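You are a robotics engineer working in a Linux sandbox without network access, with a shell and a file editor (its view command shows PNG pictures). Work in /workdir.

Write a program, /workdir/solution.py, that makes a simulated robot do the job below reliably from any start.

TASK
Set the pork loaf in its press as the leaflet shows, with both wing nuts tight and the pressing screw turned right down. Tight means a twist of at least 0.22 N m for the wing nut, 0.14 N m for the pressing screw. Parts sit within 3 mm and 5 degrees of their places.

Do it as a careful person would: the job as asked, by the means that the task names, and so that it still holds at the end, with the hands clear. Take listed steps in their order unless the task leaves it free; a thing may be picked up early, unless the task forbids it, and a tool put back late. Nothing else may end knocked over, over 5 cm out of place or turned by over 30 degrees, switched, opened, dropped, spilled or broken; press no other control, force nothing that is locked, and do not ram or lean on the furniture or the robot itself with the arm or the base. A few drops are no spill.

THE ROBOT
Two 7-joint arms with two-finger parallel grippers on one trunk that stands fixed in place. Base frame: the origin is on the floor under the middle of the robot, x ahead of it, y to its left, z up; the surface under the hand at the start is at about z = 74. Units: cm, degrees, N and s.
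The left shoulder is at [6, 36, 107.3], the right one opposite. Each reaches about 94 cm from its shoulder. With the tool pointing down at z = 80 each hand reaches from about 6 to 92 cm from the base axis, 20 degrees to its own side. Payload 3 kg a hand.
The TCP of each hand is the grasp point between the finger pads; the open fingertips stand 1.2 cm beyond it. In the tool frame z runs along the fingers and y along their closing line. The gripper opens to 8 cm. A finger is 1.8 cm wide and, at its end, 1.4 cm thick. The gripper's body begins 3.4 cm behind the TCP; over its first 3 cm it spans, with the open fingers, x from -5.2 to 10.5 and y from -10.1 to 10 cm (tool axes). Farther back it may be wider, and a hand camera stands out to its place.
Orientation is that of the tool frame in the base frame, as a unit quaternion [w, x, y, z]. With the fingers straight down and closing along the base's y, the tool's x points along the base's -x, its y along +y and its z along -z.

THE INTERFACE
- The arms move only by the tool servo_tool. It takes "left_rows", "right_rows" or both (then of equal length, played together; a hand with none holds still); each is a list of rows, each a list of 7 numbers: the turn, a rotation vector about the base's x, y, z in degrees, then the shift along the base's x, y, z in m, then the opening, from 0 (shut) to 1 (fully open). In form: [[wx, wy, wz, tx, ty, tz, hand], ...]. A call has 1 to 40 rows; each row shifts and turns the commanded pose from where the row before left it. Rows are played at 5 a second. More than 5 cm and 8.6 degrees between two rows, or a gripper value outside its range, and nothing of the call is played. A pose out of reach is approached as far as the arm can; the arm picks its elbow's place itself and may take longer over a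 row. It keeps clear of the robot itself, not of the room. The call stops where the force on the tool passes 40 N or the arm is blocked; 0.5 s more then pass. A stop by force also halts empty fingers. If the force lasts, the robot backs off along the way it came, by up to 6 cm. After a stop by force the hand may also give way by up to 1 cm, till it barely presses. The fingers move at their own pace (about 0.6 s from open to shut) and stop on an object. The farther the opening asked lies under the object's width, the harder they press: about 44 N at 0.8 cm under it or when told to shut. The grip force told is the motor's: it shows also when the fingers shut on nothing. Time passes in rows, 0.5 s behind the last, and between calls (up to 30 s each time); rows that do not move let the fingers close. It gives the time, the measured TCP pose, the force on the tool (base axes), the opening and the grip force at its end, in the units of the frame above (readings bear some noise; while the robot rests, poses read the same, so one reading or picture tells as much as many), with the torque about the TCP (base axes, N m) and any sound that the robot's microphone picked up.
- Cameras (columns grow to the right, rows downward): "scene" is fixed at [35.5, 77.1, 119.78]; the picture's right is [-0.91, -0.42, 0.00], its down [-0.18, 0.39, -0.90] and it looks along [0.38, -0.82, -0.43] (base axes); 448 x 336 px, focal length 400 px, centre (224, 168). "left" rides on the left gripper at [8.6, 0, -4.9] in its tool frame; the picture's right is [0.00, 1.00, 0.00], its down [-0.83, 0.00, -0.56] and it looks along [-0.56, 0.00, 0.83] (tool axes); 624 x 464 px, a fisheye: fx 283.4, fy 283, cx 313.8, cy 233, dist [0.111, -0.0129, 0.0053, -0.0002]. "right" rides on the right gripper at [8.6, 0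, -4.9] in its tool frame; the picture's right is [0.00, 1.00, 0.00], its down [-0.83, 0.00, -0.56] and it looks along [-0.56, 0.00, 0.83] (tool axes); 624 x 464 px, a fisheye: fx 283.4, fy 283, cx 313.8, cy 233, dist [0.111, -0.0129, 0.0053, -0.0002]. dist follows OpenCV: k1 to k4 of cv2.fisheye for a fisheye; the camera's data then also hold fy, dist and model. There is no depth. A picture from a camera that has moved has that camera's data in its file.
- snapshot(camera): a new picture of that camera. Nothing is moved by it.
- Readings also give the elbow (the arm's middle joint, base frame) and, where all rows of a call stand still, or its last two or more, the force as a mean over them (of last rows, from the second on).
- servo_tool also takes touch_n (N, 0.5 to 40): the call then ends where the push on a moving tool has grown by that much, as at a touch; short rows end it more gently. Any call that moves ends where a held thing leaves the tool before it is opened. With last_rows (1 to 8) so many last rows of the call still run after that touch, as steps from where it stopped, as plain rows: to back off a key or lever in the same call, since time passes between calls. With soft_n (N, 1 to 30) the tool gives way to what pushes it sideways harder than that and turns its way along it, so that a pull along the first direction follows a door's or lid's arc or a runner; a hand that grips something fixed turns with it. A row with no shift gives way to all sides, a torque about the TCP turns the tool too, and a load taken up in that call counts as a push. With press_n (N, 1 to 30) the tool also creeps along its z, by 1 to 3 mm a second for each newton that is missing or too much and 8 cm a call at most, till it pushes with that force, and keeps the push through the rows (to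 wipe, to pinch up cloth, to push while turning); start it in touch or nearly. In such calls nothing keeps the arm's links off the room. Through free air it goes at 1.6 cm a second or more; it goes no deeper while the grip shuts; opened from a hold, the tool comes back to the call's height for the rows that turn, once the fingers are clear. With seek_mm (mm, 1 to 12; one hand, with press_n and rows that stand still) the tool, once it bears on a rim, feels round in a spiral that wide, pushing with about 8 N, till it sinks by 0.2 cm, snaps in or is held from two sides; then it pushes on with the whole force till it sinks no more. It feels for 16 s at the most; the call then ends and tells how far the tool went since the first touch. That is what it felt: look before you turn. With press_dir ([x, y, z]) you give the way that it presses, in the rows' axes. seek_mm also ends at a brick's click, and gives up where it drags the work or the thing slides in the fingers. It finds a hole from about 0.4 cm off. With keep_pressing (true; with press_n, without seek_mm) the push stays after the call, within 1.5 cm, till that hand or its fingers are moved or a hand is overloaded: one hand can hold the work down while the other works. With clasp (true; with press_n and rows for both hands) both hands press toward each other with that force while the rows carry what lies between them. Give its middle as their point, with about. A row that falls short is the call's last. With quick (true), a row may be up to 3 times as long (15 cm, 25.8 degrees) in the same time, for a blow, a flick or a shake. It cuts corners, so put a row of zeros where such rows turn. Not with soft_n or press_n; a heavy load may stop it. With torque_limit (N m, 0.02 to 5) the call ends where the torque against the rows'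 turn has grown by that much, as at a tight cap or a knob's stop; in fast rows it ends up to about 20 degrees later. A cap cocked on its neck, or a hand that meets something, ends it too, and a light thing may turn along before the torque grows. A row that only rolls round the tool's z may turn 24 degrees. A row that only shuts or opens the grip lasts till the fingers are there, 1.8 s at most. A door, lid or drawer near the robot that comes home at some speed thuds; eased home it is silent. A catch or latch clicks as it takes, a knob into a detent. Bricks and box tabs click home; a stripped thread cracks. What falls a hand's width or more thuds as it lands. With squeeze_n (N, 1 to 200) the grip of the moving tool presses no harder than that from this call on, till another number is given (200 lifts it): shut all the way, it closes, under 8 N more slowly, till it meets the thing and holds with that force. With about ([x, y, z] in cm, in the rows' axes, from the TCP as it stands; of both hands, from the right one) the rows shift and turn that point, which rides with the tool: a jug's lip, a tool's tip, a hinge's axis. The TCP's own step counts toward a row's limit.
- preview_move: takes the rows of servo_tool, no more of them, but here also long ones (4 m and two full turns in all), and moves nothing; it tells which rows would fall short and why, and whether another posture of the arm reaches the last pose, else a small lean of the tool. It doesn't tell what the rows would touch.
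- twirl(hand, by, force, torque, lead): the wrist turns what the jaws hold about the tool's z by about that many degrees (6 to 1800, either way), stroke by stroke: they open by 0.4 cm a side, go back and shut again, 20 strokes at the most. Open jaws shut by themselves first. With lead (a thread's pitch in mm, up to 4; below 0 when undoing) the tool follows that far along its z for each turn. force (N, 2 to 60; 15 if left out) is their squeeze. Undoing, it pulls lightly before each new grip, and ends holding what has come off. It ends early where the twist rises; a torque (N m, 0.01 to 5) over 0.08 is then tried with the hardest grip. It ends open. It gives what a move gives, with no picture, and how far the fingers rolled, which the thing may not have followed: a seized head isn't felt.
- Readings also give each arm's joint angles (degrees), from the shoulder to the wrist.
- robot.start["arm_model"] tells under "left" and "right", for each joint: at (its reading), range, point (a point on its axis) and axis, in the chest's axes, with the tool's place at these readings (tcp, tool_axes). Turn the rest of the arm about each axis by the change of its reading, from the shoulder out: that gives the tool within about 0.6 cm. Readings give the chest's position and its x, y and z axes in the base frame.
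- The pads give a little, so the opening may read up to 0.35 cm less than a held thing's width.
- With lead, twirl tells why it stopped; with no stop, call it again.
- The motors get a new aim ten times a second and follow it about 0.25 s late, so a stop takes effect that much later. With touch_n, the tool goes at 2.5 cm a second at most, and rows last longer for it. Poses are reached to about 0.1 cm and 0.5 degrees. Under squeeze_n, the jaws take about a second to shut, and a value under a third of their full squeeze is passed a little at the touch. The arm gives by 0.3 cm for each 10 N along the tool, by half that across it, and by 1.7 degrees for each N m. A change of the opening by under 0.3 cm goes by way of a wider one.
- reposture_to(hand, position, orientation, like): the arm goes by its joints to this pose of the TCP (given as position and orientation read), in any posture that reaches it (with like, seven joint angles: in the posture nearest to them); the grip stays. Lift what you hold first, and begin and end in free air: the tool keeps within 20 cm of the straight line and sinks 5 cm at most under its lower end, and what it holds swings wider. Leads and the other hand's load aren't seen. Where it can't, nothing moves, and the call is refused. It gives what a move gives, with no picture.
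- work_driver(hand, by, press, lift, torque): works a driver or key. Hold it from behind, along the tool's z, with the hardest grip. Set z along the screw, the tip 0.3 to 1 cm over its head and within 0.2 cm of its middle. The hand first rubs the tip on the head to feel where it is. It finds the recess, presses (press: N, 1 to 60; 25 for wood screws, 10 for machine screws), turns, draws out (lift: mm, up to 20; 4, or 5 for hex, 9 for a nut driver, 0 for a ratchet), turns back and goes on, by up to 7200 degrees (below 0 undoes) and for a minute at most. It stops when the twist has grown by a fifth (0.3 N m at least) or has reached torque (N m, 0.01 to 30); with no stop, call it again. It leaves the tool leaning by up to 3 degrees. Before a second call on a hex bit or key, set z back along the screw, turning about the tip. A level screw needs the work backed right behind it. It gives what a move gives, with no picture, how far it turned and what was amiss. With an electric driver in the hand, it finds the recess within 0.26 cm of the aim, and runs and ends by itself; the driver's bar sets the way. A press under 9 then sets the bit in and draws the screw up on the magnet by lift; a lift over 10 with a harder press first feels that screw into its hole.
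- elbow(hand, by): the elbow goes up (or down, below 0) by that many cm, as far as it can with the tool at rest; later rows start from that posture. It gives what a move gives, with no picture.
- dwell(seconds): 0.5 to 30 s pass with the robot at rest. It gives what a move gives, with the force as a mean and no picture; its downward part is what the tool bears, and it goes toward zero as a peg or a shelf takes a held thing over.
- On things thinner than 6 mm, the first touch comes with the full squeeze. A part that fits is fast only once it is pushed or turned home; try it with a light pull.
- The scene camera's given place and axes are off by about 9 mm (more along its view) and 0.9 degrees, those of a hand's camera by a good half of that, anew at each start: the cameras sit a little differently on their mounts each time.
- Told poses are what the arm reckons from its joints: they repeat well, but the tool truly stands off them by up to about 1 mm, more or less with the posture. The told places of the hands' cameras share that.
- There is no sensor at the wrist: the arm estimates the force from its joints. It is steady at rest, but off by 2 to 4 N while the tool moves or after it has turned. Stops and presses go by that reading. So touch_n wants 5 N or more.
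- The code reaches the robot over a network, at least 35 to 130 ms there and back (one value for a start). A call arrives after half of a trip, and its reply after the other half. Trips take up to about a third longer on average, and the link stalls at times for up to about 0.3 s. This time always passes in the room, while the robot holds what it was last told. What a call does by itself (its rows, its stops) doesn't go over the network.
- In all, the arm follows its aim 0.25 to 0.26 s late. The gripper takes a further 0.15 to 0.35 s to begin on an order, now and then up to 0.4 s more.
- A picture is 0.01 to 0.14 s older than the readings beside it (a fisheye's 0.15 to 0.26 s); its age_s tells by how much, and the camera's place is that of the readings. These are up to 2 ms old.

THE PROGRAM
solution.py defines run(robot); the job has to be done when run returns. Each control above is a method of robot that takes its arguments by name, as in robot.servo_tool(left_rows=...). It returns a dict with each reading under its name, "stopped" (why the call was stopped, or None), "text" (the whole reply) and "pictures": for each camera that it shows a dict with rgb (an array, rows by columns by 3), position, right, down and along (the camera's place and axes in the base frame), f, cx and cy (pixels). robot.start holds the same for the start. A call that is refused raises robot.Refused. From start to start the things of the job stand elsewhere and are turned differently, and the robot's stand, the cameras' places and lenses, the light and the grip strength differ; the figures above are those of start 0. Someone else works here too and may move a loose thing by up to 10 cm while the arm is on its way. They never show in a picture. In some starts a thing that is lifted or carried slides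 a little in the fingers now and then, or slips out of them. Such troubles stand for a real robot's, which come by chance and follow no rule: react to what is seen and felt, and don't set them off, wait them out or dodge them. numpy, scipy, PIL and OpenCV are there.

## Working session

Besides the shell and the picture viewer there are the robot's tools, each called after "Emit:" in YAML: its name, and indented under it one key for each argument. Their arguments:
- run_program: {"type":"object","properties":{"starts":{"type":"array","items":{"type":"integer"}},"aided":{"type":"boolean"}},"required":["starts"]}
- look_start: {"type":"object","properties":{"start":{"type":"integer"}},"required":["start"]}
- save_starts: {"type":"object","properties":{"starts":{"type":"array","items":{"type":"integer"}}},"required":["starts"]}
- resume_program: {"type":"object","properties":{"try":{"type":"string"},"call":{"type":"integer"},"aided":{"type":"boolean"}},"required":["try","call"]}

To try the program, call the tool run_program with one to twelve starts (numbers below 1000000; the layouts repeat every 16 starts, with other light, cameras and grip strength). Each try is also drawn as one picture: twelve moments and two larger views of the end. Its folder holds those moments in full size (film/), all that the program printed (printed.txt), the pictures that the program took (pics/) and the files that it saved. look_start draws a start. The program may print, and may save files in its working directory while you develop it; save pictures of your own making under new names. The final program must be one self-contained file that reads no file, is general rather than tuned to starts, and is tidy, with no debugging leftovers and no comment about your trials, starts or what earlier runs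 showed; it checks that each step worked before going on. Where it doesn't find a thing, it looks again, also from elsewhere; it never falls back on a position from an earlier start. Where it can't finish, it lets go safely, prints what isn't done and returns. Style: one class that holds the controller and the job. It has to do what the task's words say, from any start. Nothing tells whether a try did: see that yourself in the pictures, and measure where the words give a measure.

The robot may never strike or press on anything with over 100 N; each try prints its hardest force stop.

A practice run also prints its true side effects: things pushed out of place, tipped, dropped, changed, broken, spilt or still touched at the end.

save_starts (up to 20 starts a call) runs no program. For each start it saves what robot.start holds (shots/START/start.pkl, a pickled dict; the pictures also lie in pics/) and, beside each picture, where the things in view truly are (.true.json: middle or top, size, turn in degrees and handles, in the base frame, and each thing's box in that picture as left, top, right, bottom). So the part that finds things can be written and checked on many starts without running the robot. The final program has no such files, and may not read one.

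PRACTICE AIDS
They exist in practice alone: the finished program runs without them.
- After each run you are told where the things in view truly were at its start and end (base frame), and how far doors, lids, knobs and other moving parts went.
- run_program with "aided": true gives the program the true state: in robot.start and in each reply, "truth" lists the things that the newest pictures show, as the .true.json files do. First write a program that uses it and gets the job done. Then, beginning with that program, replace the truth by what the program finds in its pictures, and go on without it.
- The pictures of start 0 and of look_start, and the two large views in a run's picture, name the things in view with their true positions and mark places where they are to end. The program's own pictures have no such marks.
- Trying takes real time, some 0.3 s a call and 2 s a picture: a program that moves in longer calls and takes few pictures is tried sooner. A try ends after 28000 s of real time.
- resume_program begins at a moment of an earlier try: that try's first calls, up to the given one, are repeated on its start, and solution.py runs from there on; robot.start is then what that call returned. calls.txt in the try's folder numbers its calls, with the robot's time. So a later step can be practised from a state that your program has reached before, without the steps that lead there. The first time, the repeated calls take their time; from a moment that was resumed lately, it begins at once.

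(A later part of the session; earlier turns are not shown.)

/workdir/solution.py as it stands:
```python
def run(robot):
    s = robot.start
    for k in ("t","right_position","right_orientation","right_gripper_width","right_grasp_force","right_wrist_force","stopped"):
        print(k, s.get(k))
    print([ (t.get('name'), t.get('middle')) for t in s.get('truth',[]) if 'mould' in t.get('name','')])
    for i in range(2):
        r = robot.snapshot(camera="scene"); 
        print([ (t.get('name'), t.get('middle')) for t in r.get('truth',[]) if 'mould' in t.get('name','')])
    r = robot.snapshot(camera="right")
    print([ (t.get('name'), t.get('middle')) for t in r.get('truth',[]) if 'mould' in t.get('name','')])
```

```bash
cd /workdir && cat src/40_arms.py; cat src/00_head.py
```

```text
# ---------------------------------------------------------------- what the arms can reach

def tool_pose(position, yaw=0.0, pitch=0.0):
    """A pose of the tool; with no yaw and pitch its fingers point down and close along y."""
    return pose(position, about_z(yaw) @ about_y(pitch) @ DOWN)


def lean_of(tools):
    return np.degrees(np.arccos(np.clip(-tools[..., 2, 2], -1, 1)))


def posture(hand, tools):
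    """The arm's posture, elbow up, at tool poses; usable tells whether it can take them."""
    point, z = tools[..., :3, 3], tools[..., :3, 2]
    shoulder = SHOULDER * [1, SIDE[hand], 1]
    forearm = unit(point - 20.7 * z - shoulder) - [0, 0, 0.5]
    for _ in range(3):
        inward = unit(z * (forearm * z).sum(-1, keepdims=True) - forearm)
        wrist = point - 20.7 * z + 8.8 * inward
        reach = np.linalg.norm(wrist - shoulder, axis=-1, keepdims=True)
        out = (wrist - shoulder) / reach
        up = unit([0, 0, 1] - out * out[..., 2:])
        bend = np.arccos(np.clip((reach ** 2 + 39.3 ** 2 - 32.7 ** 2) / (2 * reach * 39.3), -1, 1))
        elbow = wrist - 39.3 * (out * np.cos(bend) - up * np.sin(bend))
        forearm = out * np.cos(bend + 0.21) - up * np.sin(bend + 0.21)
    hinge = np.cross(z, inward)
    twist = np.arctan2((tools[..., :3, 0] * hinge).sum(-1), (tools[..., :3, 0] * inward).sum(-1))
    twist = wrapped(45 - SIDE[hand] * np.degrees(twist)) - 45
    upright = (hinge * np.cross(up, out)).sum(-1)
    usable = ((reach[..., 0] < STRETCH) & (reach[..., 0] > 30) & (abs(twist + 45) < 154)
              & (np.where(upright > 0.9, 0.99, 0.97) > (forearm * z).sum(-1))
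              & (upright > 0.3) & (lean_of(tools) < 66))
    return Record(wrist=wrist, elbow=elbow, hinge=hinge, twist=twist, reach=reach[..., 0],
                  usable=usable, outward=out)


def route(hand, start, goal):
    """Tool poses from start to goal on a straight line, with the wrist turning the way it can."""
    ends = np.array([start, goal])
    leans = np.array([turn_of(swing([0, 0, -1], tool[:3, 2])) for tool in ends])
    yaws = heading((spin(-leans) @ ends[:, :3, :3] @ DOWN)[..., 0])
    bearings = heading(ends[:, :3, 3] - SHOULDER * [1, SIDE[hand], 1])
    expected = np.diff(SIDE[hand] * posture(hand, ends).twist + bearings)[0]
    turn = expected + wrapped(yaws[1] - yaws[0] - expected)
    shares = np.linspace(0, 1, 41)[:, None]
    tools = np.tile(np.eye(4), (len(shares), 1, 1))
    tools[:, :3, :3] = (spin(leans[0] + shares * (leans[1] - leans[0]))
                        @ spin((yaws[0] + shares * turn) * [0, 0, 1]) @ DOWN)
    tools[:, :3, 3] = start[:3, 3] + shares * (goal[:3, 3] - start[:3, 3])
    return tools


def arched(tools, lack):
    """A path raised where it lacks height and lowered where it need not be high, without dips."""
    shifts = np.linalg.norm(np.diff(tools[:, :2, 3], axis=0), axis=1)
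    turns = np.linalg.norm(np.diff(tools[:, :3, :2], axis=0), axis=1).max(1)
    way = np.r_[0, np.cumsum(shifts + 12 * turns)]
    needed = np.maximum(tools[:, 2, 3] + lack, tools[[0, -1], 2, 3].min())
    needed[[0, -1]] = np.maximum(needed[[0, -1]], tools[[0, -1], 2, 3])
    heights = (needed - 1.2 * (abs(way[:, None] - way) - 2).clip(0)).max(1)
    heights = np.minimum(np.maximum.accumulate(heights), np.maximum.accumulate(heights[::-1])[::-1])
    tops, shares = raised(tools, heights - tools[:, 2, 3]), np.linspace(0, 1, 8)[1:-1]
    up, down = (raised([tools[end]] * 6, shares * (heights[end] - tools[end, 2, 3]))
                for end in (0, -1))
    return np.concatenate([up, tops, down[::-1]])


def within_reach(hand, tools):
    """The poses drawn toward the shoulder where they are too far from it."""
    arm, tools = posture(hand, tools), tools.copy()
    tools[..., :2, 3] -= arm.outward[..., :2] * np.maximum(arm.reach - REACH, 0)[..., None]
    return tools


def steps_along(tools, stride, turn=8.0):
    """Turns and shifts that follow a path at an even pace, starting and ending gently."""
    rotations = Rotation.from_matrix(tools[:, :3, :3])
    turns = np.degrees((rotations[1:] * rotations[:-1].inv()).magnitude())
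    lengths = np.linalg.norm(np.diff(tools[:, :3, 3], axis=0), axis=1)
    progress = np.r_[0, np.cumsum(np.maximum(lengths / stride, turns / turn) + 1e-6)]
    paces = np.ones(int(progress[-1]) + 1)
    if len(paces) > 2:
        paces = np.r_[0.5, paces[1:], 0.5]
    marks = np.r_[0, np.cumsum(paces)] / paces.sum() * progress[-1]
    marks[-1] = progress[-1]
    rotations = Slerp(progress, rotations)(marks)
    places = np.column_stack([np.interp(marks, progress, axis) for axis in tools[:, :3, 3].T])
    return np.hstack([(rotations[1:] * rotations[:-1].inv()).as_rotvec(degrees=True),
                      np.diff(places, axis=0) / 100])


# ---------------------------------------------------------------- room for the hand

def skin(solids, pitch):
    """Points all over the surface of convex solids."""
    body, points = shape(solids, spacing=pitch), []
    for corners, planes in zip(solids, body.planes):
        spans = [np.linspace(low, high, int((high - low) / pitch) + 2)
                 for low, high in zip(corners.min(0), corners.max(0))]
        cloud = np.array(np.meshgrid(*spans)).reshape(3, -1).T
        gaps = (cloud @ planes[:, :3].T + planes[:, 3]).max(1)
        points.append(cloud[(gaps < 0.01) & (gaps > -0.6 * pitch)])
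    return np.vstack([body.corners, body.points, *points]).astype(np.float32)


@functools.cache
def palm_points():
    """The gripper without its fingers: body, wrist, counterweight, camera and its strut."""
    wrist = np.vstack([cylinder(4.5, -15.5, -10.5, count=16), box(2.3, (0, 9.2), (-13.5, -10.5))])
    strut = np.vstack([box((2, 2.1), 0.6, (-9.8, -8.3)), box((8, 8.1), 0.6, (-7.2, -5.8))])
    return skin([box(2.2, 10.2, (-11, -3.35)), cylinder(3.3, -10.5, -8.3, count=12), wrist, strut,
                 box((-5.3, -2.2), 1.7, (-8.2, -4.0)), box((7.6, 11), 1.5, (-7, -3.1))], 0.7)


@functools.cache
def finger_points(opening):
    upper = np.vstack([box(1, (0.2, 1.6), (-1.1, -1)), box(1.05, (0.9, 2.7), (-3.4, -2.4))])
    finger = skin([box(0.9, (0, 1.42), (-1, FINGERTIP)), upper], 0.45) + [0, opening / 2, 0]
    return np.vstack([finger, finger * [1, -1, 1]]).astype(np.float32)


def height_map(bodies, table, pitch):
    """The height of what stands on the table, given as pairs of a shape and its pose."""
    places = grid(pitch)
    heights = np.full(places.shape[:2], table, np.float32)
    for body, frame in bodies:
        for corners, planes in zip(body.solids, body.planes):
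            x, y = cells_of(carried(frame, corners), pitch)
            window = np.s_[x.min():x.max() + 1, y.min():y.max() + 1]
            planes = planes @ inverse(frame)
            rising = planes[:, 2] >= 0
            slopes = np.where(rising, 1, -1) * np.maximum(abs(planes[:, 2]), 1e-6)
            levels = -(places[window] @ planes[:, :2].T + planes[:, 3]) / slopes
            top = levels[..., rising].min(-1)
            solid = top >= levels[..., ~rising].max(-1)
            heights[window] = np.maximum(heights[window], np.where(solid, top, table))
    return heights


def obstacles(bodies, table, wall):
    """Height maps, widened by each of MARGINS and for the arm; left of this y there is a wall."""
    heights = height_map(bodies, table, 0.2)
    heights[:, grid(0.2)[0, :, 1] > wall] = table + 27
    widened = [cv2.dilate(heights, cv2.getStructuringElement(
        cv2.MORPH_ELLIPSE, (2 * round(margin / 0.2) + 1,) * 2)) for margin in MARGINS]
    radii = np.hypot(*np.mgrid[-6:7, -6:7])
    arm = ndimage.grey_dilation(ndimage.maximum_filter(heights, 5)[::5, ::5], footprint=radii <= 6,
                                structure=np.sqrt(np.maximum(36 - radii ** 2, 0)))
    return Record(widened=widened, arm=arm)


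def headroom(heights, tools, points):
    """How far points that ride with the tool stay above a height map, for each tool pose."""
    placed = points @ tools[:, :3, :3].transpose(0, 2, 1).astype(np.float32)
    placed += tools[:, None, :3, 3]
    return (placed[..., 2] - heights[cells_of(placed, 0.2)]).min(1)


def arm_headroom(maps, hand, tools):
    arm = posture(hand, tools)
    head = tools[:, :3, 3] - 20.7 * tools[:, :3, 2]
    balls = [head + share * (arm.wrist - head) for share in (0, 0.5)]
    balls += [arm.wrist + offset * arm.hinge for offset in (3.5, 7)]
    balls += [arm.wrist + share * (arm.elbow - arm.wrist) for share in np.arange(0, 0.8, 0.08)]
    balls = np.array(balls)
    return (balls[..., 2] - maps.arm[cells_of(balls, 1.0)]).min(0)


def crowding(maps, hand, tools, opening):
    """A cost for how near the hand comes to things at each pose; infinite where it would touch."""
    costs = np.where(posture(hand, tools).usable, 0.0, np.inf)
    costs[arm_headroom(maps, hand, tools) < 0.3] = np.inf
    for points, gap, prices in ((finger_points(round(opening, 1)), 0.08, (np.inf, 1, 0.5, 0, 0)),
                                (palm_points(), 0.25, (np.inf, np.inf, 3, 1.2, 0.4))):
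        doubtful = np.flatnonzero(np.isfinite(costs))
        for heights, price in list(zip(maps.widened, prices))[::-1]:
            if price and len(doubtful):
                doubtful = doubtful[headroom(heights, tools[doubtful], points) < gap]
                costs[doubtful] += price
    return costs


def strain(hand, tools):
    """A cost for leaning the tool, stretching the arm and twisting the wrist far."""
    arm = posture(hand, tools)
    return ((lean_of(tools) / 22) ** 2 + 1.5 * ramp(arm.reach, REACH - 3, REACH)
            + 20 * ramp(arm.reach, REACH, STRETCH) + 0.2 * ((arm.twist + 45) / 150) ** 2)
"""Sets a wrapped pork loaf in its screw press, with two arms and their hand cameras.

Lengths are in cm, angles in degrees, forces in N. Poses are 4 x 4 matrices in the base frame.
"""
import functools
import itertools
from types import SimpleNamespace as Record

import cv2
import numpy as np
from scipy import ndimage
from scipy.linalg import block_diag
from scipy.optimize import least_squares
from scipy.spatial import ConvexHull
from scipy.spatial.transform import Rotation, Slerp

# The robot.
HANDS = ("left", "right")
SIDE = dict(left=1, right=-1)
SHOULDER = np.array([6, 36, 107.3])
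REACH, STRETCH = 71.1, 71.6     # how far the wrist is taken from the shoulder, and at need
DOWN = np.diag([-1.0, 1, -1])   # the tool's axes with the fingers pointing down
FINGERTIP = 1.17                # how far the fingers stand beyond the tool's point

# The press: heights above the underside of its foot, and where the rods stand along it.
PLATE, RING_TOP, TUBE_TOP, BAR_TOP, ROD_TOP = 1.2, 1.9, 13.2, 14.4, 16.0
RODS = (-7.0, 7.0)
SHANK = 2.3                     # length of the pressing screw below its collar
BOARD = 0.8                     # thickness of the boards that the parts are laid out on
TABLE_WIDTH = 120.0
ROUND = ("mould", "loaf", "plunger", "tube")
TWO_ENDED = ("mould", "loaf", "tube", "bar")

# Seeing.
AREA = np.array([[44.0, 116.0], [-72.0, 76.0]])     # x and y of the region that is searched
COLOURS = ("table", "bamboo", "steel", "edge", "dark", "red", "green", "brass")
LARGE = 12.0                    # radius above which a thing can only lie flat
TRUST = 0.3                     # weight of one edge point against what is expected of a pose
SURE = 0.42                     # share of a thing's edges that has to be seen
HELD_WELL = 0.7                 # the same for a held part whose pose leaves no doubt

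# Planning.
MARGINS = (0.2, 0.4, 0.8, 1.4, 2.4)     # clearances at which the room for the hand is judged
STOPOVER_PRICE = 9.0            # cost of putting a part down to grip it anew
DRAG_PRICE = 6.0                # cost of sliding the press foot
```

```bash
cd /workdir && cat src/45_plans.py; cat dev/debug_tail.py
```

```text
# ---------------------------------------------------------------- choosing grips and places

# Where each part is gripped: its axis that the jaws close along, x and height of the point, width
# there, how much higher the hand may stay to keep off what is below, and a price.
GRIP_POINTS = dict(
    mould=[("y", 0, z, 5.76, 0, price) for z, price in ((7.3, 0), (8.2, 0.6), (5.5, 1))],
    loaf=[("y", 0, z, 4.84, 0, price) for z, price in ((4.5, 0), (6, 0), (7, 0.3), (7.4, 2))],
    plunger=[("y", 0, 2.75, 1.8, 0.2, 0), ("y", 0, 2.1, 1.8, 0.6, 1), ("y", 0, 0.2, 5.0, 0.7, 8)],
    tube=[("y", 0, z, 1.78, 0.8, price) for z, price in ((11, 0), (11.7, 1), (8, 1))],
    bar=[("y", x, 1.4, 2.8, 0.4, 0.9 * abs(x)) for x in (0, -2, 2, -4, 4)],
    nut=[("x", 0, 1.85, 4.15, 0.7, 0), ("y", 0, 1.4, 1.8, 0.45, 2), ("x", 0, 1.6, 4.15, 0.8, 6),
         ("z", 0, 0.75, 1.5, 0.8, 3)],
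    screw=[("y", 0, 5.2, 1.4, 0.3, 0), ("x", 0, 5.3, 5.2, 0.85, 1), ("y", 0, 3.3, 1.8, 0.8, 2)])
JAWS = dict(x=[about_z(90)], y=[np.eye(3)], z=[about_x(90), about_x(-90)])
# How far above its seat a part may be let go, to slide the rest of the way.
SLIDE = dict(mould=0, loaf=3.5, plunger=0.9, tube=1.0, bar=0, nut=0, screw=0)
# How each part can be put down on the way, with the number of spots to try for that.
UPRIGHT = [(np.eye(3), 6)]
LYING = [(rotation, 2) for rotation in rests((90, 180, 45))]
FLAT = [(rotation, 3) for rotation in rests((0, 180, 45))]
STOPOVERS = dict(mould=UPRIGHT + LYING, loaf=UPRIGHT + LYING, tube=UPRIGHT + LYING, bar=FLAT,
                 plunger=UPRIGHT + [(rotation, 2) for rotation in rests((122, 360, 45))],
                 nut=FLAT + [(rotation, 2) for rotation in rests((90, 360, 45))],
                 screw=[(rotation, 2) for rotation in rests((97, 360, 45))])
# Points on the rim of a part's base, and how far it may be tipped over them and still fall back.
TIPPING = dict(nut=[((0, y, 0), angle) for y in (-0.9, 0.9) for angle in (25, 36)],
               plunger=[((x, 0, 0), 50) for x in (-2.4, 2.4)],
               bar=[((0, y, 0), 60) for y in (-1.4, 1.4)])


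def spun(frame, step):
    """The frame turned about its own z by each multiple of the step."""
    return np.array([frame @ pose(rotation=about_z(yaw)) for yaw in range(0, 360, step)])


def screwed(frame, angle, pitch):
    """The frame after it is done up by an angle on a right-handed thread."""
    return frame @ pose((0, 0, -pitch * angle / 360), about_z(-angle))


def twins(name, frame):
    """The poses in which a part looks the same as in this one."""
    frames = spun(frame, 10 if name in ROUND else 180)
    if name in TWO_ENDED:
        flip = pose(2 * kinds()[name].body.middle, about_x(180))
        frames = np.concatenate([frames, frames @ flip])
    return frames


def nearest_twin(name, frame, like):
    """Of the poses in which a part looks as in this frame, the one turned most like another."""
    return max(twins(name, frame), key=lambda twin: np.trace(twin[:3, :3].T @ like[:3, :3]))


def fits_round(name, tool, opening):
    """Whether the open hand, in this pose on a part, stays clear of it."""
    body, palm = kinds()[name].body, palm_points()
    return (gap_to(body, carried(tool, finger_points(opening))).min() > 0.2
            and gap_to(body, carried(tool, palm[palm[:, 2] > -6.5])).min() > 0.3)


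@functools.cache
def grips(name):
    """The ways to hold a part, cheapest first: the tool's pose on it as the jaws close, and after.

    A skew grip is good only for moving it aside. The bar stays skew in the jaws; a nut does not.
    """
    pitches, ways = range(-30, 31, 10) if name == "bar" else range(-170, 181, 10), []
    for axis, x, z, width, spare, price in GRIP_POINTS[name]:
        skews = (0, -11, 11, -21, 21) if name == "bar" else (0, -31, 31) if axis == "z" else (0,)
        for jaws, pitch, skew, play in itertools.product(JAWS[axis], pitches, skews, (1.5, 0.8)):
            square = pose((x, 0, z), jaws) @ tool_pose((0, 0, 0), 0, pitch)
            tool = square @ pose(rotation=about_x(skew))
            opening = round(width + play + abs(skew) / 50, 1)
            if fits_round(name, tool, opening):
                more = abs(skew) / 4 + min(1, abs(pitch) / 50) + 2 * (1.5 - play)
                ways.append(Record(tool=tool, shut=tool if name == "bar" else square, width=width,
                                   opening=opening, skew=skew, rough=False, spare=spare,
                                   price=price + more))
    return sorted(ways, key=lambda way: way.price)


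def long_axis(name):
    return np.eye(3)[np.ptp(kinds()[name].body.corners, axis=0).argmax()]


def spots_on(name, frame, shares):
    """Points along a part, at these shares of the way from its middle to its ends."""
    body = kinds()[name].body
    half = long_axis(name) * np.ptp(body.corners, axis=0) / 2
    return carried(frame, body.middle + np.outer(shares if half.max() > 2.5 else [0], half))


def may_slide(maps, name, frames):
    """For each pose, whether a part can be pushed into it without running into anything."""
    ground = ndimage.minimum_filter(maps.widened[0], 5)
    return headroom(ground, frames, kinds()[name].body.points) > -0.4


def rough_grips(maps, name, frame):
    """Grips from above across a part as it lies; the jaws turn it to where it is narrower."""
    points, ways = carried(frame, kinds()[name].body.points), []
    spots = spots_on(name, frame, np.array([0, -1, 1]) * (0.35 if name == "bar" else 0.6))
    for spot, pitch in itertools.product(spots, range(-40, 41, 10)):
        point, tools, widths = [*spot[:2], max(spot[2], points[:, 2].min() + 1)], [], []
        top = points[np.linalg.norm((points - spot)[:, :2], axis=1) < 3, 2].max()
        spare = np.clip(top - 0.45 - point[2] + FINGERTIP, 0.7, 1.6)
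        for yaw in range(0, 360, 10):
            tool = tool_pose(point, yaw, pitch)
            local = carried(inverse(tool), points)
            across = local[abs(local[:, 0]) < 1.2, 1]
            tools.append(inverse(frame) @ tool @ pose((0, (across.min() + across.max()) / 2, 0)))
            widths.append(np.ptp(across))
        ends = np.arange(36)
        for _ in range(9):
            ends = np.array([min((end, (end - 1) % 36, (end + 1) % 36), key=widths.__getitem__)
                             for end in ends])
        turned_to = np.array([frame @ tool @ inverse(tools[end]) for tool, end in zip(tools, ends)])
        for number, play in itertools.product(
                np.flatnonzero(may_slide(maps, name, raised(turned_to, 0.3))), (1.4, 0.8)):
            tool, width = tools[number], widths[number]
            if width + play <= 8 and fits_round(name, tool, round(width + play, 1)):
                price = 2 * width + np.linalg.norm(spot - spots[0]) + 2 * (1.4 - play)
                ways.append(Record(tool=tool, shut=tools[ends[number]], width=width, skew=0,
                                   opening=round(width + play, 1), rough=True, spare=spare,
                                   price=price))
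    return sorted(ways, key=lambda way: way.price)


def best_pick(maps, hand, name, frame, grip):
    """The cheapest tool pose that takes the part with this grip, and its cost."""
    tools = twins(name, frame) @ grip.tool
    tools = tools[posture(hand, tools).usable & posture(hand, raised(tools, 5)).usable]
    if not len(tools):
        return None, np.inf
    rise = (0.2 - headroom(maps.widened[1], tools, finger_points(grip.opening))).clip(0, grip.spare)
    tools = raised(tools, rise)
    costs = strain(hand, tools) + 3 * rise + crowding(maps, hand, tools, grip.opening)
    return tools[costs.argmin()], costs.min()


def best_place(maps, hand, place, tool_in_part, width):
    """The cheapest of a place's poses for a part held so, with how far above it to let go."""
    tools = place.frames @ tool_in_part
    hovering = raised(tools, place.depth + 1.5)
    usable = posture(hand, tools).usable & posture(hand, hovering).usable
    frames, tools, hovering = place.frames[usable], tools[usable], hovering[usable]
    if not len(tools):
        return Record(cost=np.inf)
    opening = min(8.0, round(width + 1.0, 1))
    rise = np.maximum(0.3 - headroom(maps.widened[0], tools, finger_points(opening)),
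                      0.4 - headroom(maps.widened[1], tools, palm_points())).clip(0, place.slide)
    costs = (np.maximum(strain(hand, tools), strain(hand, hovering)) + 0.3 * rise
             + crowding(maps, hand, raised(tools, rise), opening))
    best = costs.argmin()
    return Record(cost=costs[best], frame=frames[best], rest=frames[best] @ inverse(place.tip),
                  rise=rise[best], opening=opening)


def best_carry(maps, name, ways, start, places, bound=np.inf):
    """The cheapest way for one hand to take a part from one place to any of these, or None."""
    best = None
    for place, (number, grip), hand in itertools.product(places, enumerate(ways), HANDS):
        key, cost = (number, grip.rough, hand), grip.price + place.price + place.onward
        if cost < bound and not (grip.skew and place.final):
            if key not in start.picks:
                start.picks[key] = best_pick(maps, hand, name, start.rest, grip)
            tool, more = start.picks[key]
            if cost + more < bound and key not in place.costs:
                place.costs[key] = best_place(maps, hand, place, grip.shut, grip.width).cost
            cost += more + place.costs.get(key, np.inf)
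            if cost < bound:
                best, bound = Record(cost=cost, hand=hand, grip=grip, tool=tool, place=place), cost
    return best


def make_place(frames, depth=0.0, slide=0.0, final=False, tip=np.eye(4), price=0.0):
    """Equally good poses for a part, how deep it goes in there, and how far it may slide in.

    With a tip, the part is let go that much off its pose. onward is the cost of going on from here.
    """
    return Record(frames=frames @ tip, rest=frames[0], depth=depth, slide=slide, final=final,
                  tip=tip, price=price, onward=0.0 if final else np.inf, picks={}, costs={})


def stopovers(maps, inside, name, ways):
    """Roomy level places, best within both arms' reach, where a part can be gripped anew."""
    kind, places, found = kinds()[name], grid(0.5), []
    heights = maps.widened[0][cells_of(places, 0.2)]
    level = ndimage.maximum_filter(heights, 3) - ndimage.minimum_filter(heights, 3) < 0.1
    level &= (inside > 0.5) & (heights < heights.min() + BOARD + 0.3)
    room = np.pad(0.5 * ndimage.distance_transform_edt(level), 30)
    farthest = np.hypot(places[..., 0] - SHOULDER[0], abs(places[..., 1]) + SHOULDER[1])
    for rotation, count in ways:
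        cover = carried(resting(kind, rotation, (0, 0, 0)), kind.body.points)[:, :2]
        cells = np.vstack([cover * share for share in (0, 1, 2)]).round().astype(int) + 30
        margin = np.min([room[x:x + len(level), y:y + level.shape[1]]
                         for x, y in np.unique(cells, axis=0)], 0)
        merit = np.where(margin > 0.9, np.minimum(margin, 4) - 0.3 * (farthest - 74).clip(0), -99)
        for _ in range(count):
            cell = np.unravel_index(merit.argmax(), merit.shape)
            if merit[cell] > -99:
                frames = twins(name, resting(kind, rotation, [*places[cell], heights[cell]]))
                found.append(make_place(frames, slide=1.0, price=STOPOVER_PRICE))
                for rim, angle in TIPPING.get(name, []) if rotation[2, 2] > 0.99 else []:
                    turn = angle * unit(np.cross([0, 0, 1], rim))
                    tip = nudged(np.eye(4), np.array(rim), np.r_[0, 0, 0, turn])
                    found.append(make_place(frames, slide=2.0, tip=tip, price=2 * STOPOVER_PRICE))
                merit[np.linalg.norm(places - places[cell], axis=-1) < 8] = -99
    return found


def plan_carry(maps, inside, name, frame, place):
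    """The next carry toward the place: straight there if that is easy, else to a stopover."""
    start, ways = make_place(frame[None]), grips(name)
    best = best_carry(maps, name, ways, start, [place])
    if best and best.cost < STOPOVER_PRICE + 1:
        return best
    stops, goals = stopovers(maps, inside, name, STOPOVERS[name]), [place]
    for _ in range(3):
        bound = best.cost if best else np.inf
        for stop in stops:
            onward = best_carry(maps, name, ways, stop, goals, min(stop.onward, bound - stop.price))
            stop.onward = onward.cost if onward else stop.onward
        goals = sorted(stops, key=lambda stop: stop.price + stop.onward)
        best = best_carry(maps, name, ways, start, goals, bound) or best
        if best:
            return best
    return best_carry(maps, name, rough_grips(maps, name, frame), start, goals)


def shortfall(frames):
    """A cost for how far the press's rods and middle lie from where upright tools reach easily."""
    points = frames[:, None, :2, 3] + np.array([*RODS, 0])[:, None] * frames[:, None, :2, 0]
    far = np.array([np.linalg.norm(points - SHOULDER[:2] * [1, side], axis=-1) for side in (1, -1)])
    return ((0.2 * (far - 75.5).clip(0, 12) ** 2).sum((0, 2))
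            + 100 * (far.min(0) - 77.5).clip(0).sum(1))


def slid(frame, moves):
    """The frame after each of these moves along x and y and about the vertical."""
    frames = shifted([frame] * len(moves), moves * [1, 1, 0])
    frames[:, :3, :3] = spin(moves * [0, 0, 1]) @ frame[:3, :3]
    return frames


def pick_cost(maps, name, frame):
    """What the cheapest way to pick a part up costs."""
    best = 50.0
    for grip, hand in itertools.product(grips(name), HANDS):
        if grip.price < best:
            best = min(best, grip.price + best_pick(maps, hand, name, frame, grip)[1])
    return best


def plan_shove(maps, inside, name, frame):
    """How to draw a part into the open with the shut fingertips pressed on it, or None."""
    body, axis = kinds()[name].body, frame[:3, :3] @ long_axis(name)
    tools = np.array([tool_pose(spot, heading(axis) + yaw, pitch)
                      for spot in spots_on(name, frame, (0, -0.4, 0.4, -0.75, 0.75))
                      for yaw in range(0, 360, 15) for pitch in range(-40, 41, 10)])
    edges = np.sign(tools[:, 2, :1].round(3)) * tools[:, :2, 0]
    tools[:, :2, 3] -= FINGERTIP * tools[:, :2, 2] - 0.9 * edges
    tools = raised(tools, -headroom(height_map([(body, frame)], 0, 0.2), tools, finger_points(0)))
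    prices = [(price, hand, number) for hand in HANDS for number, price in enumerate(
        crowding(maps, hand, tools, 0) + strain(hand, tools)) if price < np.inf]
    rolls, best = name in ("mould", "loaf", "tube"), None
    for turn, length in itertools.product(range(0, 360, 180 if rolls else 30), (3, 6, 9, 12)):
        shifts = np.outer(np.arange(0, length + 0.1, 0.5), about_z(heading(axis) + turn)[:, 0])
        path = shifted([frame] * len(shifts), shifts)
        if (not may_slide(maps, name, path).all()
                or inside[cells_of(carried(path[-1], body.points), 0.5)].min() < 1):
            continue
        for price, hand, number in sorted(prices)[:60]:
            if np.isfinite(crowding(maps, hand, shifted([tools[number]] * len(shifts), shifts),
                                    0)).all():
                cost = price + pick_cost(maps, name, path[-1]) - 0.2 * length
                if not best or cost < best.cost:
                    best = Record(cost=cost, hand=hand, tool=tools[number], shift=shifts[-1])
                break
    return best


def plan_drag(maps_for, inside, foot, parts):
    """How to slide the foot, held by its ring, to where the arms work better; None if it may stay.

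    maps_for(thing, frame) gives the obstacles without that thing and with the foot in that pose.
    """
    def burden(frame):
        return sum(pick_cost(maps_for(part, frame), part.name, part.frame) for part in near)

    near = [part for part in parts if abs(part.frame[1, 3] - foot.frame[1, 3]) < 22]
    around, maps, start = maps_for(foot, foot.frame), maps_for(None, foot.frame), foot.frame
    moves = np.mgrid[-20:5:1.0, -12:13:1.0, -80:81:10.0].reshape(3, -1).T
    costs = shortfall(slid(start, moves)) + np.linalg.norm(moves * [0.1, 0.1, 0.02], axis=1)
    plate = skin([box(9.5, 5, (0.2, 0.3))], 0.9)
    holds = np.array([tool_pose((0, 0, PLATE + FINGERTIP + 0.12), yaw, pitch)
                      for yaw in range(0, 360, 6) for pitch in (0, -8, 8)])
    prices = [(price, hand, number) for hand in HANDS for number, price in enumerate(
        crowding(maps, hand, start @ holds, 8.0) + strain(hand, start @ holds)) if price < np.inf]
    best, bound, tried = None, shortfall(start[None])[0] + burden(start) - DRAG_PRICE, []
    for cost, move in zip(np.sort(costs), moves[np.argsort(costs)]):
        if cost > bound or len(tried) == 25:
            break
        path = slid(start, np.outer(np.linspace(0, 1, 9), move))
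        if (any(np.linalg.norm((move - other) * [1, 1, 0.1]) < 2.5 for other in tried)
                or inside[cells_of(carried(path[-1], plate), 0.5)].min() < 0.5
                or headroom(around.widened[2], path[-1:], plate).min() < -0.05
                or headroom(around.widened[1], path[1:], plate).min() < -0.05):
            continue
        tried.append(move)
        for _, hand, number in sorted(prices)[:12]:
            tools = path @ holds[number]
            if (np.isfinite(crowding(around, hand, tools, 8.0)).all()
                    and abs(np.diff(posture(hand, tools).twist)).max() < 90):
                total = cost + burden(path[-1])
                if total < bound:
                    best, bound = Record(hand=hand, move=move, hold=holds[number]), total
                break
    return best


# ================================================================ development only
import pickle, time, traceback, base64, zlib, builtins
np.set_printoptions(linewidth=200, suppress=True, precision=2)
LOG = dict(views=[], fits=[], states=[])
RESUME = None
STOP_AT = AFTER = None
LOUD = False
#@@OPTIONS@@
_fit, _joined = fit, joined
TEXT = []


def print(*a, **k):
    line = ' '.join(map(str, a)); TEXT.append(line)
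    if LOUD or line.startswith(('trouble', 'done', 'not done', 'Traceback')):
        builtins.print(('[%d s%d] ' % (JOB.robot.calls, JOB.stage) if not LOUD else '') + line[-600:])


def joined(parts):
    r = _joined(parts); r.first_part = parts[0][0]; r.parts = [(_name(b), f) for b, f in parts]
    return r


def _name(body):
    return next((n for n, k in kinds().items() if k.body is getattr(body, 'first_part', body)), '?')


def fit(body, frame, views, spread, others=(), pivot=None):
    r = _fit(body, frame, views, spread, others, pivot)
    if len(views) == 1 and hasattr(views[0], 'number') and not JOB.surveying and not JOB.holding:
        LOG['fits'].append(dict(name=_name(body), parts=getattr(body, 'parts', None), view=views[0].number, start=frame, frame=r.frame, score=r.score, spread=spread, pivot=pivot,
                                others=[(next(n for n, k in kinds().items() if k.bulk is b), f) for b, f in others]))
        print('      fit#%d v%d %s %.2f d%s r%s' % (len(LOG['fits']) - 1, views[0].number, _name(body), r.score, r.frame[:3, 3] - frame[:3, 3], turn_of(r.frame[:3, :3] @ frame[:3, :3].T).round(1)))
    return r


class Counting:
    def __init__(self, robot):
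        self.robot, self.calls, self.start, self.Refused = robot, 0, robot.start, robot.Refused

    def __getattr__(self, name):
        def call(**k):
            self.calls += 1
            return getattr(self.robot, name)(**k)
        return call


class Debug(PressSetter):
    surveying = holding = False

    def measure_hold(self, view):
        global fit
        before, scores, logged = self.held.pose, [], fit
        def quiet(*a, **k):
            r = _fit(*a, **k); scores.append(r.score); return r
        fit = quiet
        try:
            r = super().measure_hold(view)
        finally:
            fit = logged
        LOG['fits'].append(dict(name=self.held.thing.name, view=view.number, frame=view.tool @ self.held.pose, score=max(scores), others=[]))
        step = self.held.pose[:3, 3] - before[:3, 3]
        print('      %s#%d v%d hold %s first %.2f best %.2f of %d d%s' % ('SLID' if np.linalg.norm(step) > 0.4 else 'fit', len(LOG['fits']) - 1, view.number, self.held.thing.name, scores[0], max(scores), len(scores), step))
        return r

    def say(self, *a):
        print('[%d t%.0f]' % (self.robot.calls, self.state['t']), *a)

    def brief(self):
        h = self.hand
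        return '%s p%s F%s Tz%.2f w%.2f' % (h[0], np.array(self.state[h + '_position']), np.array(self.state[h + '_wrist_force']).round(1), self.state[h + '_wrist_torque'][2], self.state[h + '_gripper_width']) if h else ''

    def play(self, steps, rest=0, **options):
        r = super().play(steps, rest, **options)
        sound = {k: v for k, v in self.state.items() if 'sound' in k or 'heard' in k or 'microphone' in k}
        if (r and 'torque grew' not in r) or sound or (options and 'torque_limit' not in options):
            self.say('   play', options, self.brief(), (r or '')[:110], sound or '')
        return r

    def follow(self, paths, stride, rest=2):
        before = {h: self.state[h + '_joint angles'] for h in paths}
        try:
            super().follow(paths, stride, rest)
        except Trouble:
            for h, p in paths.items():
                self.say('   MISS', h, 'goal', p[-1][:3, 3], 'is', self.tool(h)[:3, 3], 'turn', turn_of(self.tool(h)[:3, :3] @ p[-1][:3, :3].T), 'J', before[h], '->', self.state[h + '_joint angles'], 'elbow', self.state[h + '_elbow'], 'model twist %.0f' % posture(h, p[-1]).twist)
                LOG.setdefault('misses', []).append((self.robot.calls, h, p, dict(self.state, pictures=None)))
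            self.say('   TEXT', ' | '.join(l for l in self.state['text'].split('\n') if not l.startswith(('left_', 'right_', 'chest')))[:500])
            raise

    def open_to(self, width):
        self.last_width = self.reading('gripper_width')
        r = super().open_to(width)
        if not width and self.stage not in (9, 11, 13): self.say('   shut', self.brief(), 'G%.0f' % self.reading('grasp_force'))
        return r

    def look(self, hand=None):
        v = super().look(hand)
        v.number = len(LOG['views'])
        LOG['views'].append(dict(jpg=cv2.imencode('.png', v.rgb)[1], call=self.robot.calls, **{k: getattr(v, k) for k in ('hand', 'tool', 'width', 'told_eye', 'told_axes', 'focal', 'centre', 'bend')}))
        return v

    def survey(self):
        self.surveying, t, n = True, time.process_time(), len(LOG['views'])
        LOG.setdefault('surveys', []).append((n, self.pack()))
        try:
            super().survey()
        finally:
            self.surveying = False
            self.say('survey v%d %.0fs table %.2f' % (n, time.process_time() - t, self.table), ' '.join('%s%s%s' % (x.name[:3], carried(x.frame, kinds()[x.name].body.middle).round(1), 'T%.0f' % angle_between(x.frame[:3, 2], [0, 0, 1]) if x.frame[2, 2] < .9999 else '') for x in self.things + self.fixtures if x.frame is not None and not getattr(x, 'step', 0)))

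    def pick(self, thing, carry):
        self.say(' pick', thing.name, carry.hand, 'cost %.1f lean %.0f' % (carry.cost, lean_of(carry.tool)), 'grip', carry.grip.tool[:3, 3], carry.grip.width, 'skew', carry.grip.skew, 'ROUGH' if carry.grip.rough else '', 'final', carry.place.final)
        super().pick(thing, carry)
        self.say(' picked', self.brief())

    def shove(self, thing):
        self.say(' SHOVE', thing.name, thing.frame[:3, 3])
        super().shove(thing)

    def aim(self, step, before=None):
        r = super().aim(step, before)
        self.say('   aim', r.point, 'n', r.count, 'KEPT' if r is before else '', 'hold', self.held.pose[:3, 3], 'part', (self.tool() @ self.held.pose)[:3, 3] - r.point, 'lean %.1f' % angle_between((self.tool() @ self.held.pose)[:3, 2], [0, 0, 1]))
        return r

    def let_go(self, opening, frame):
        self.say('   letgo', self.held.thing.name, 'part', (self.tool() @ self.held.pose)[:3, 3], 'seat', frame[:3, 3], self.brief())
        super().let_go(opening, frame)

    def stroke(self, thing, angle, pace, limit):
        z = self.height_left(thing)
        r = super().stroke(thing, angle, pace, limit)
        self.say('   STROKE %.0f/%.0f twist %.2f %s left %.2f J7 %.0f |' % (angle, (z - self.height_left(thing)) / THREADS[thing.name].pitch * 360, r[0], 'STOP' if r[1] else '', self.height_left(thing), self.reading('joint angles')[6]), self.brief(), 'held w%.2f' % self.last_width)
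        return r

    def lift_elbow(self, hand):
        j = self.state[hand + '_joint angles']
        super().lift_elbow(hand)
        if abs(j[2]) > 24: self.say('   elbow', hand, j[:3], self.state[hand + '_joint angles'][:3])

    def turn_home(self, step):
        super().turn_home(step)
        thing = next(t for t in self.things if t.step is step)
        self.say(' tight', thing.name, 'left %.2f' % self.height_left(thing))

    def pack(self):
        keep = {k: v for k, v in vars(self).items() if k not in ('robot', 'state', 'resumed') and not callable(v)}
        return base64.b85encode(zlib.compress(pickle.dumps(keep))).decode()

    def keep(self, label):
        LOG['states'].append((self.stage, self.robot.calls, label, self.pack()))
        return True

    def persist(self, action, *a):
        label = action.__name__ + (' %s' % a[0].name if a else '')
        self.stage += 1
        if RESUME and self.stage < self.resumed:
            return
        if STOP_AT == self.stage and self.keep(label):
            raise SystemExit
        self.keep(label)
        self.say('== stage', self.stage, label)
        if AFTER and self.stage == self.resumed:
            self.robot.calls, self.hand, self.step, first = *AFTER, a[0], [1]
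            inner = action
            def action(*a):
                if first and first.pop(): raise Trouble('resumed after a drop')
                inner(*a)
        super().persist(action, *a)


def run(robot):
    global JOB
    JOB = job = Debug(Counting(robot))
    job.stage = 0
    if RESUME:
        vars(job).update(pickle.loads(zlib.decompress(base64.b85decode(RESUME[1]))))
        job.resumed, job.stage, job.robot.calls = job.stage, 0, RESUME[0]
        for x in job.things + [job]:
            x.step = x.step and next(s for s in STEPS if s.name == x.step.name and s.seat[0] == x.step.seat[0])
    t = time.process_time()
    try:
        (EXPERIMENT if 'EXPERIMENT' in globals() else Debug.run)(job)
    except BaseException:
        print(traceback.format_exc())
    job.say('end, cpu %.0f' % (time.process_time() - t))
    LOG.update(mounts=job.mounts, tints=job.tints, things=job.things, table=job.table)
    pickle.dump(LOG, open('log.pkl', 'wb'))
    open('log.txt', 'w').write('\n'.join(TEXT) + '\n')
```

```bash
cd /workdir; cat dev/t_moved.py | head -40; cat dev/x_drop.py; cat build.sh
```

```text
"""t_moved.py N layouts...: parts moved by up to 10 cm: is there still a pick?"""
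from t_drop import *
def why(m,name,F):
    out={}
    for hand in HANDS:
        n=[0,0,0]
        for g in grips(name):
            T=twins(name,F)@g.tool; T=raised(T,g.spare); u=posture(hand,T).usable; n[0]+=u.sum()
            if u.any():
                a=arm_headroom(m,hand,T[u]); pal=headroom(m.widened[1],T[u],palm_points())>.25; fin=headroom(m.widened[0],T[u],finger_points(g.opening))>.08
                n[1]+=(pal&fin).sum(); 
                if (pal&fin).any(): n[2]=max(n[2] or -99,a[pal&fin].max())
        out[hand[0]]='reach %d hand-free %d arm %.1f'%tuple(n)
    return out
if __name__=='__main__':
  N=int(sys.argv[1]); bad=tot=0
  for s in map(int,sys.argv[2:]):
    rng=np.random.default_rng(s); seen={}
    for step in STEPS:
        which=seen[step.name]=seen.get(step.name,-1)+1
        if step.name=='tube': continue
        job,st,t=scene(s,step.name,which); m=job.maps(t); F0=t.frame; body=kinds()[t.name].body
        if t.name=='screw' and F0[2,2]>.9 and F0[2,3]>75: continue
        k=0
        for _ in range(200):
            a=rng.uniform(0,360); F=shifted(F0,about_z(a)[:,0]*rng.uniform(4,10)); P=carried(F,body.points)
            H=m.widened[3][cells_of(P,.2)]
            if np.ptp(H)>.15 or H.max()>75.3 or job.inside[cells_of(P,.5)].min()<1: continue
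            F=job.settled(t.name,raised(F,H.max()-P[:,2].min())); tot+=1; k+=1
            if pick_cost(m,t.name,F)>=50: bad+=1; print(s,t.name,F0[:2,3].round(),'->',F[:2,3].round(1),'foot',job.foot.frame[:2,3].round(),why(m,t.name,F),flush=True)
            if k==N: break
  print('bad',bad,'of',tot)
WHICH = ('mould', 'loaf', 'plunger', 'tube', 'bar', 'nut', 'screw')
SEED = 0


def EXPERIMENT(job):
    rng = np.random.default_rng(SEED + int(abs(job.robot.start['left_position'][0]) * 100))
    done, follow, survey, truth = set(), job.follow, job.survey, {}
    snapshot = job.robot.snapshot

    def seeing(**k):
        r = snapshot(**k)
        for t in r.get('truth') or []:
            truth[t['name'], tuple(np.round(t['centre']))] = t
        return r

    def dropping(paths, stride, rest=2):
        if job.held and stride == 3.0 and job.stage not in done and job.held.thing.name in WHICH:
            done.add(job.stage)
            steps = steps_along(paths[job.hand], stride)
            k = int(len(steps) * rng.uniform(0.25, 1.0))
            job.play({job.hand: steps[:k]})
            wide = min(1, (job.held.width + 1.5) / 8)
            rows = [[*map(float, s), wide] for s in [*steps[k:k + 3], *np.zeros((3, 6))]]
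            job.state = job.robot.servo_tool(**{job.hand + '_rows': rows})
            job.open_to(0)
            job.say('DROPPED', job.held.thing.name, '%d/%d' % (k, len(steps)), job.brief())
            raise Trouble('forced drop of the ' + job.held.thing.name)
        follow(paths, stride, rest)

    def checking():
        truth.clear()
        try:
            survey()
        finally:
            if job.step:
                job.say('  TRUTH', [(t['centre'], t['size']) for (n, _), t in truth.items() if job.step.name in n], 'foot', [t['centre'] for (n, _), t in truth.items() if 'foot' in n])

    job.robot.snapshot, job.follow, job.survey = seeing, dropping, checking
    Debug.run(job)
#!/bin/bash
# ./build.sh            -> final solution.py
# ./build.sh debug [RUN STAGE] [experiment.py]  -> with logging; optionally resumed at a stage of a run
cd /workdir; cat src/*.py > solution.py
[ "$1" = debug ] || exit 0
python3 - "$@" <<'P'
import sys,pickle,glob
a=sys.argv[2:]; opt=''; exp=''
if a and a[-1].endswith('.py'): exp=open(a.pop()).read()
if a and a[-1].startswith('after'): c,h=a.pop()[5:].split(','); opt+='AFTER = (%s, %r)\n'%(c,h)
if a and a[-1].startswith('stop'): opt+='STOP_AT = %d\n'%int(a.pop()[4:])
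if a:
    st=[s for s in pickle.load(open(glob.glob('runs/%s*/log.pkl'%a[0])[0],'rb'))['states'] if s[0]==int(a[1])][0]
    opt+='RESUME = (%d, %r)\n'%(st[1],st[3]); print('resume at call',st[1],st[2])
open('solution.py','a').write(open('dev/debug_tail.py').read().replace('#@@OPTIONS@@',opt)+'\n'+exp)
P
```

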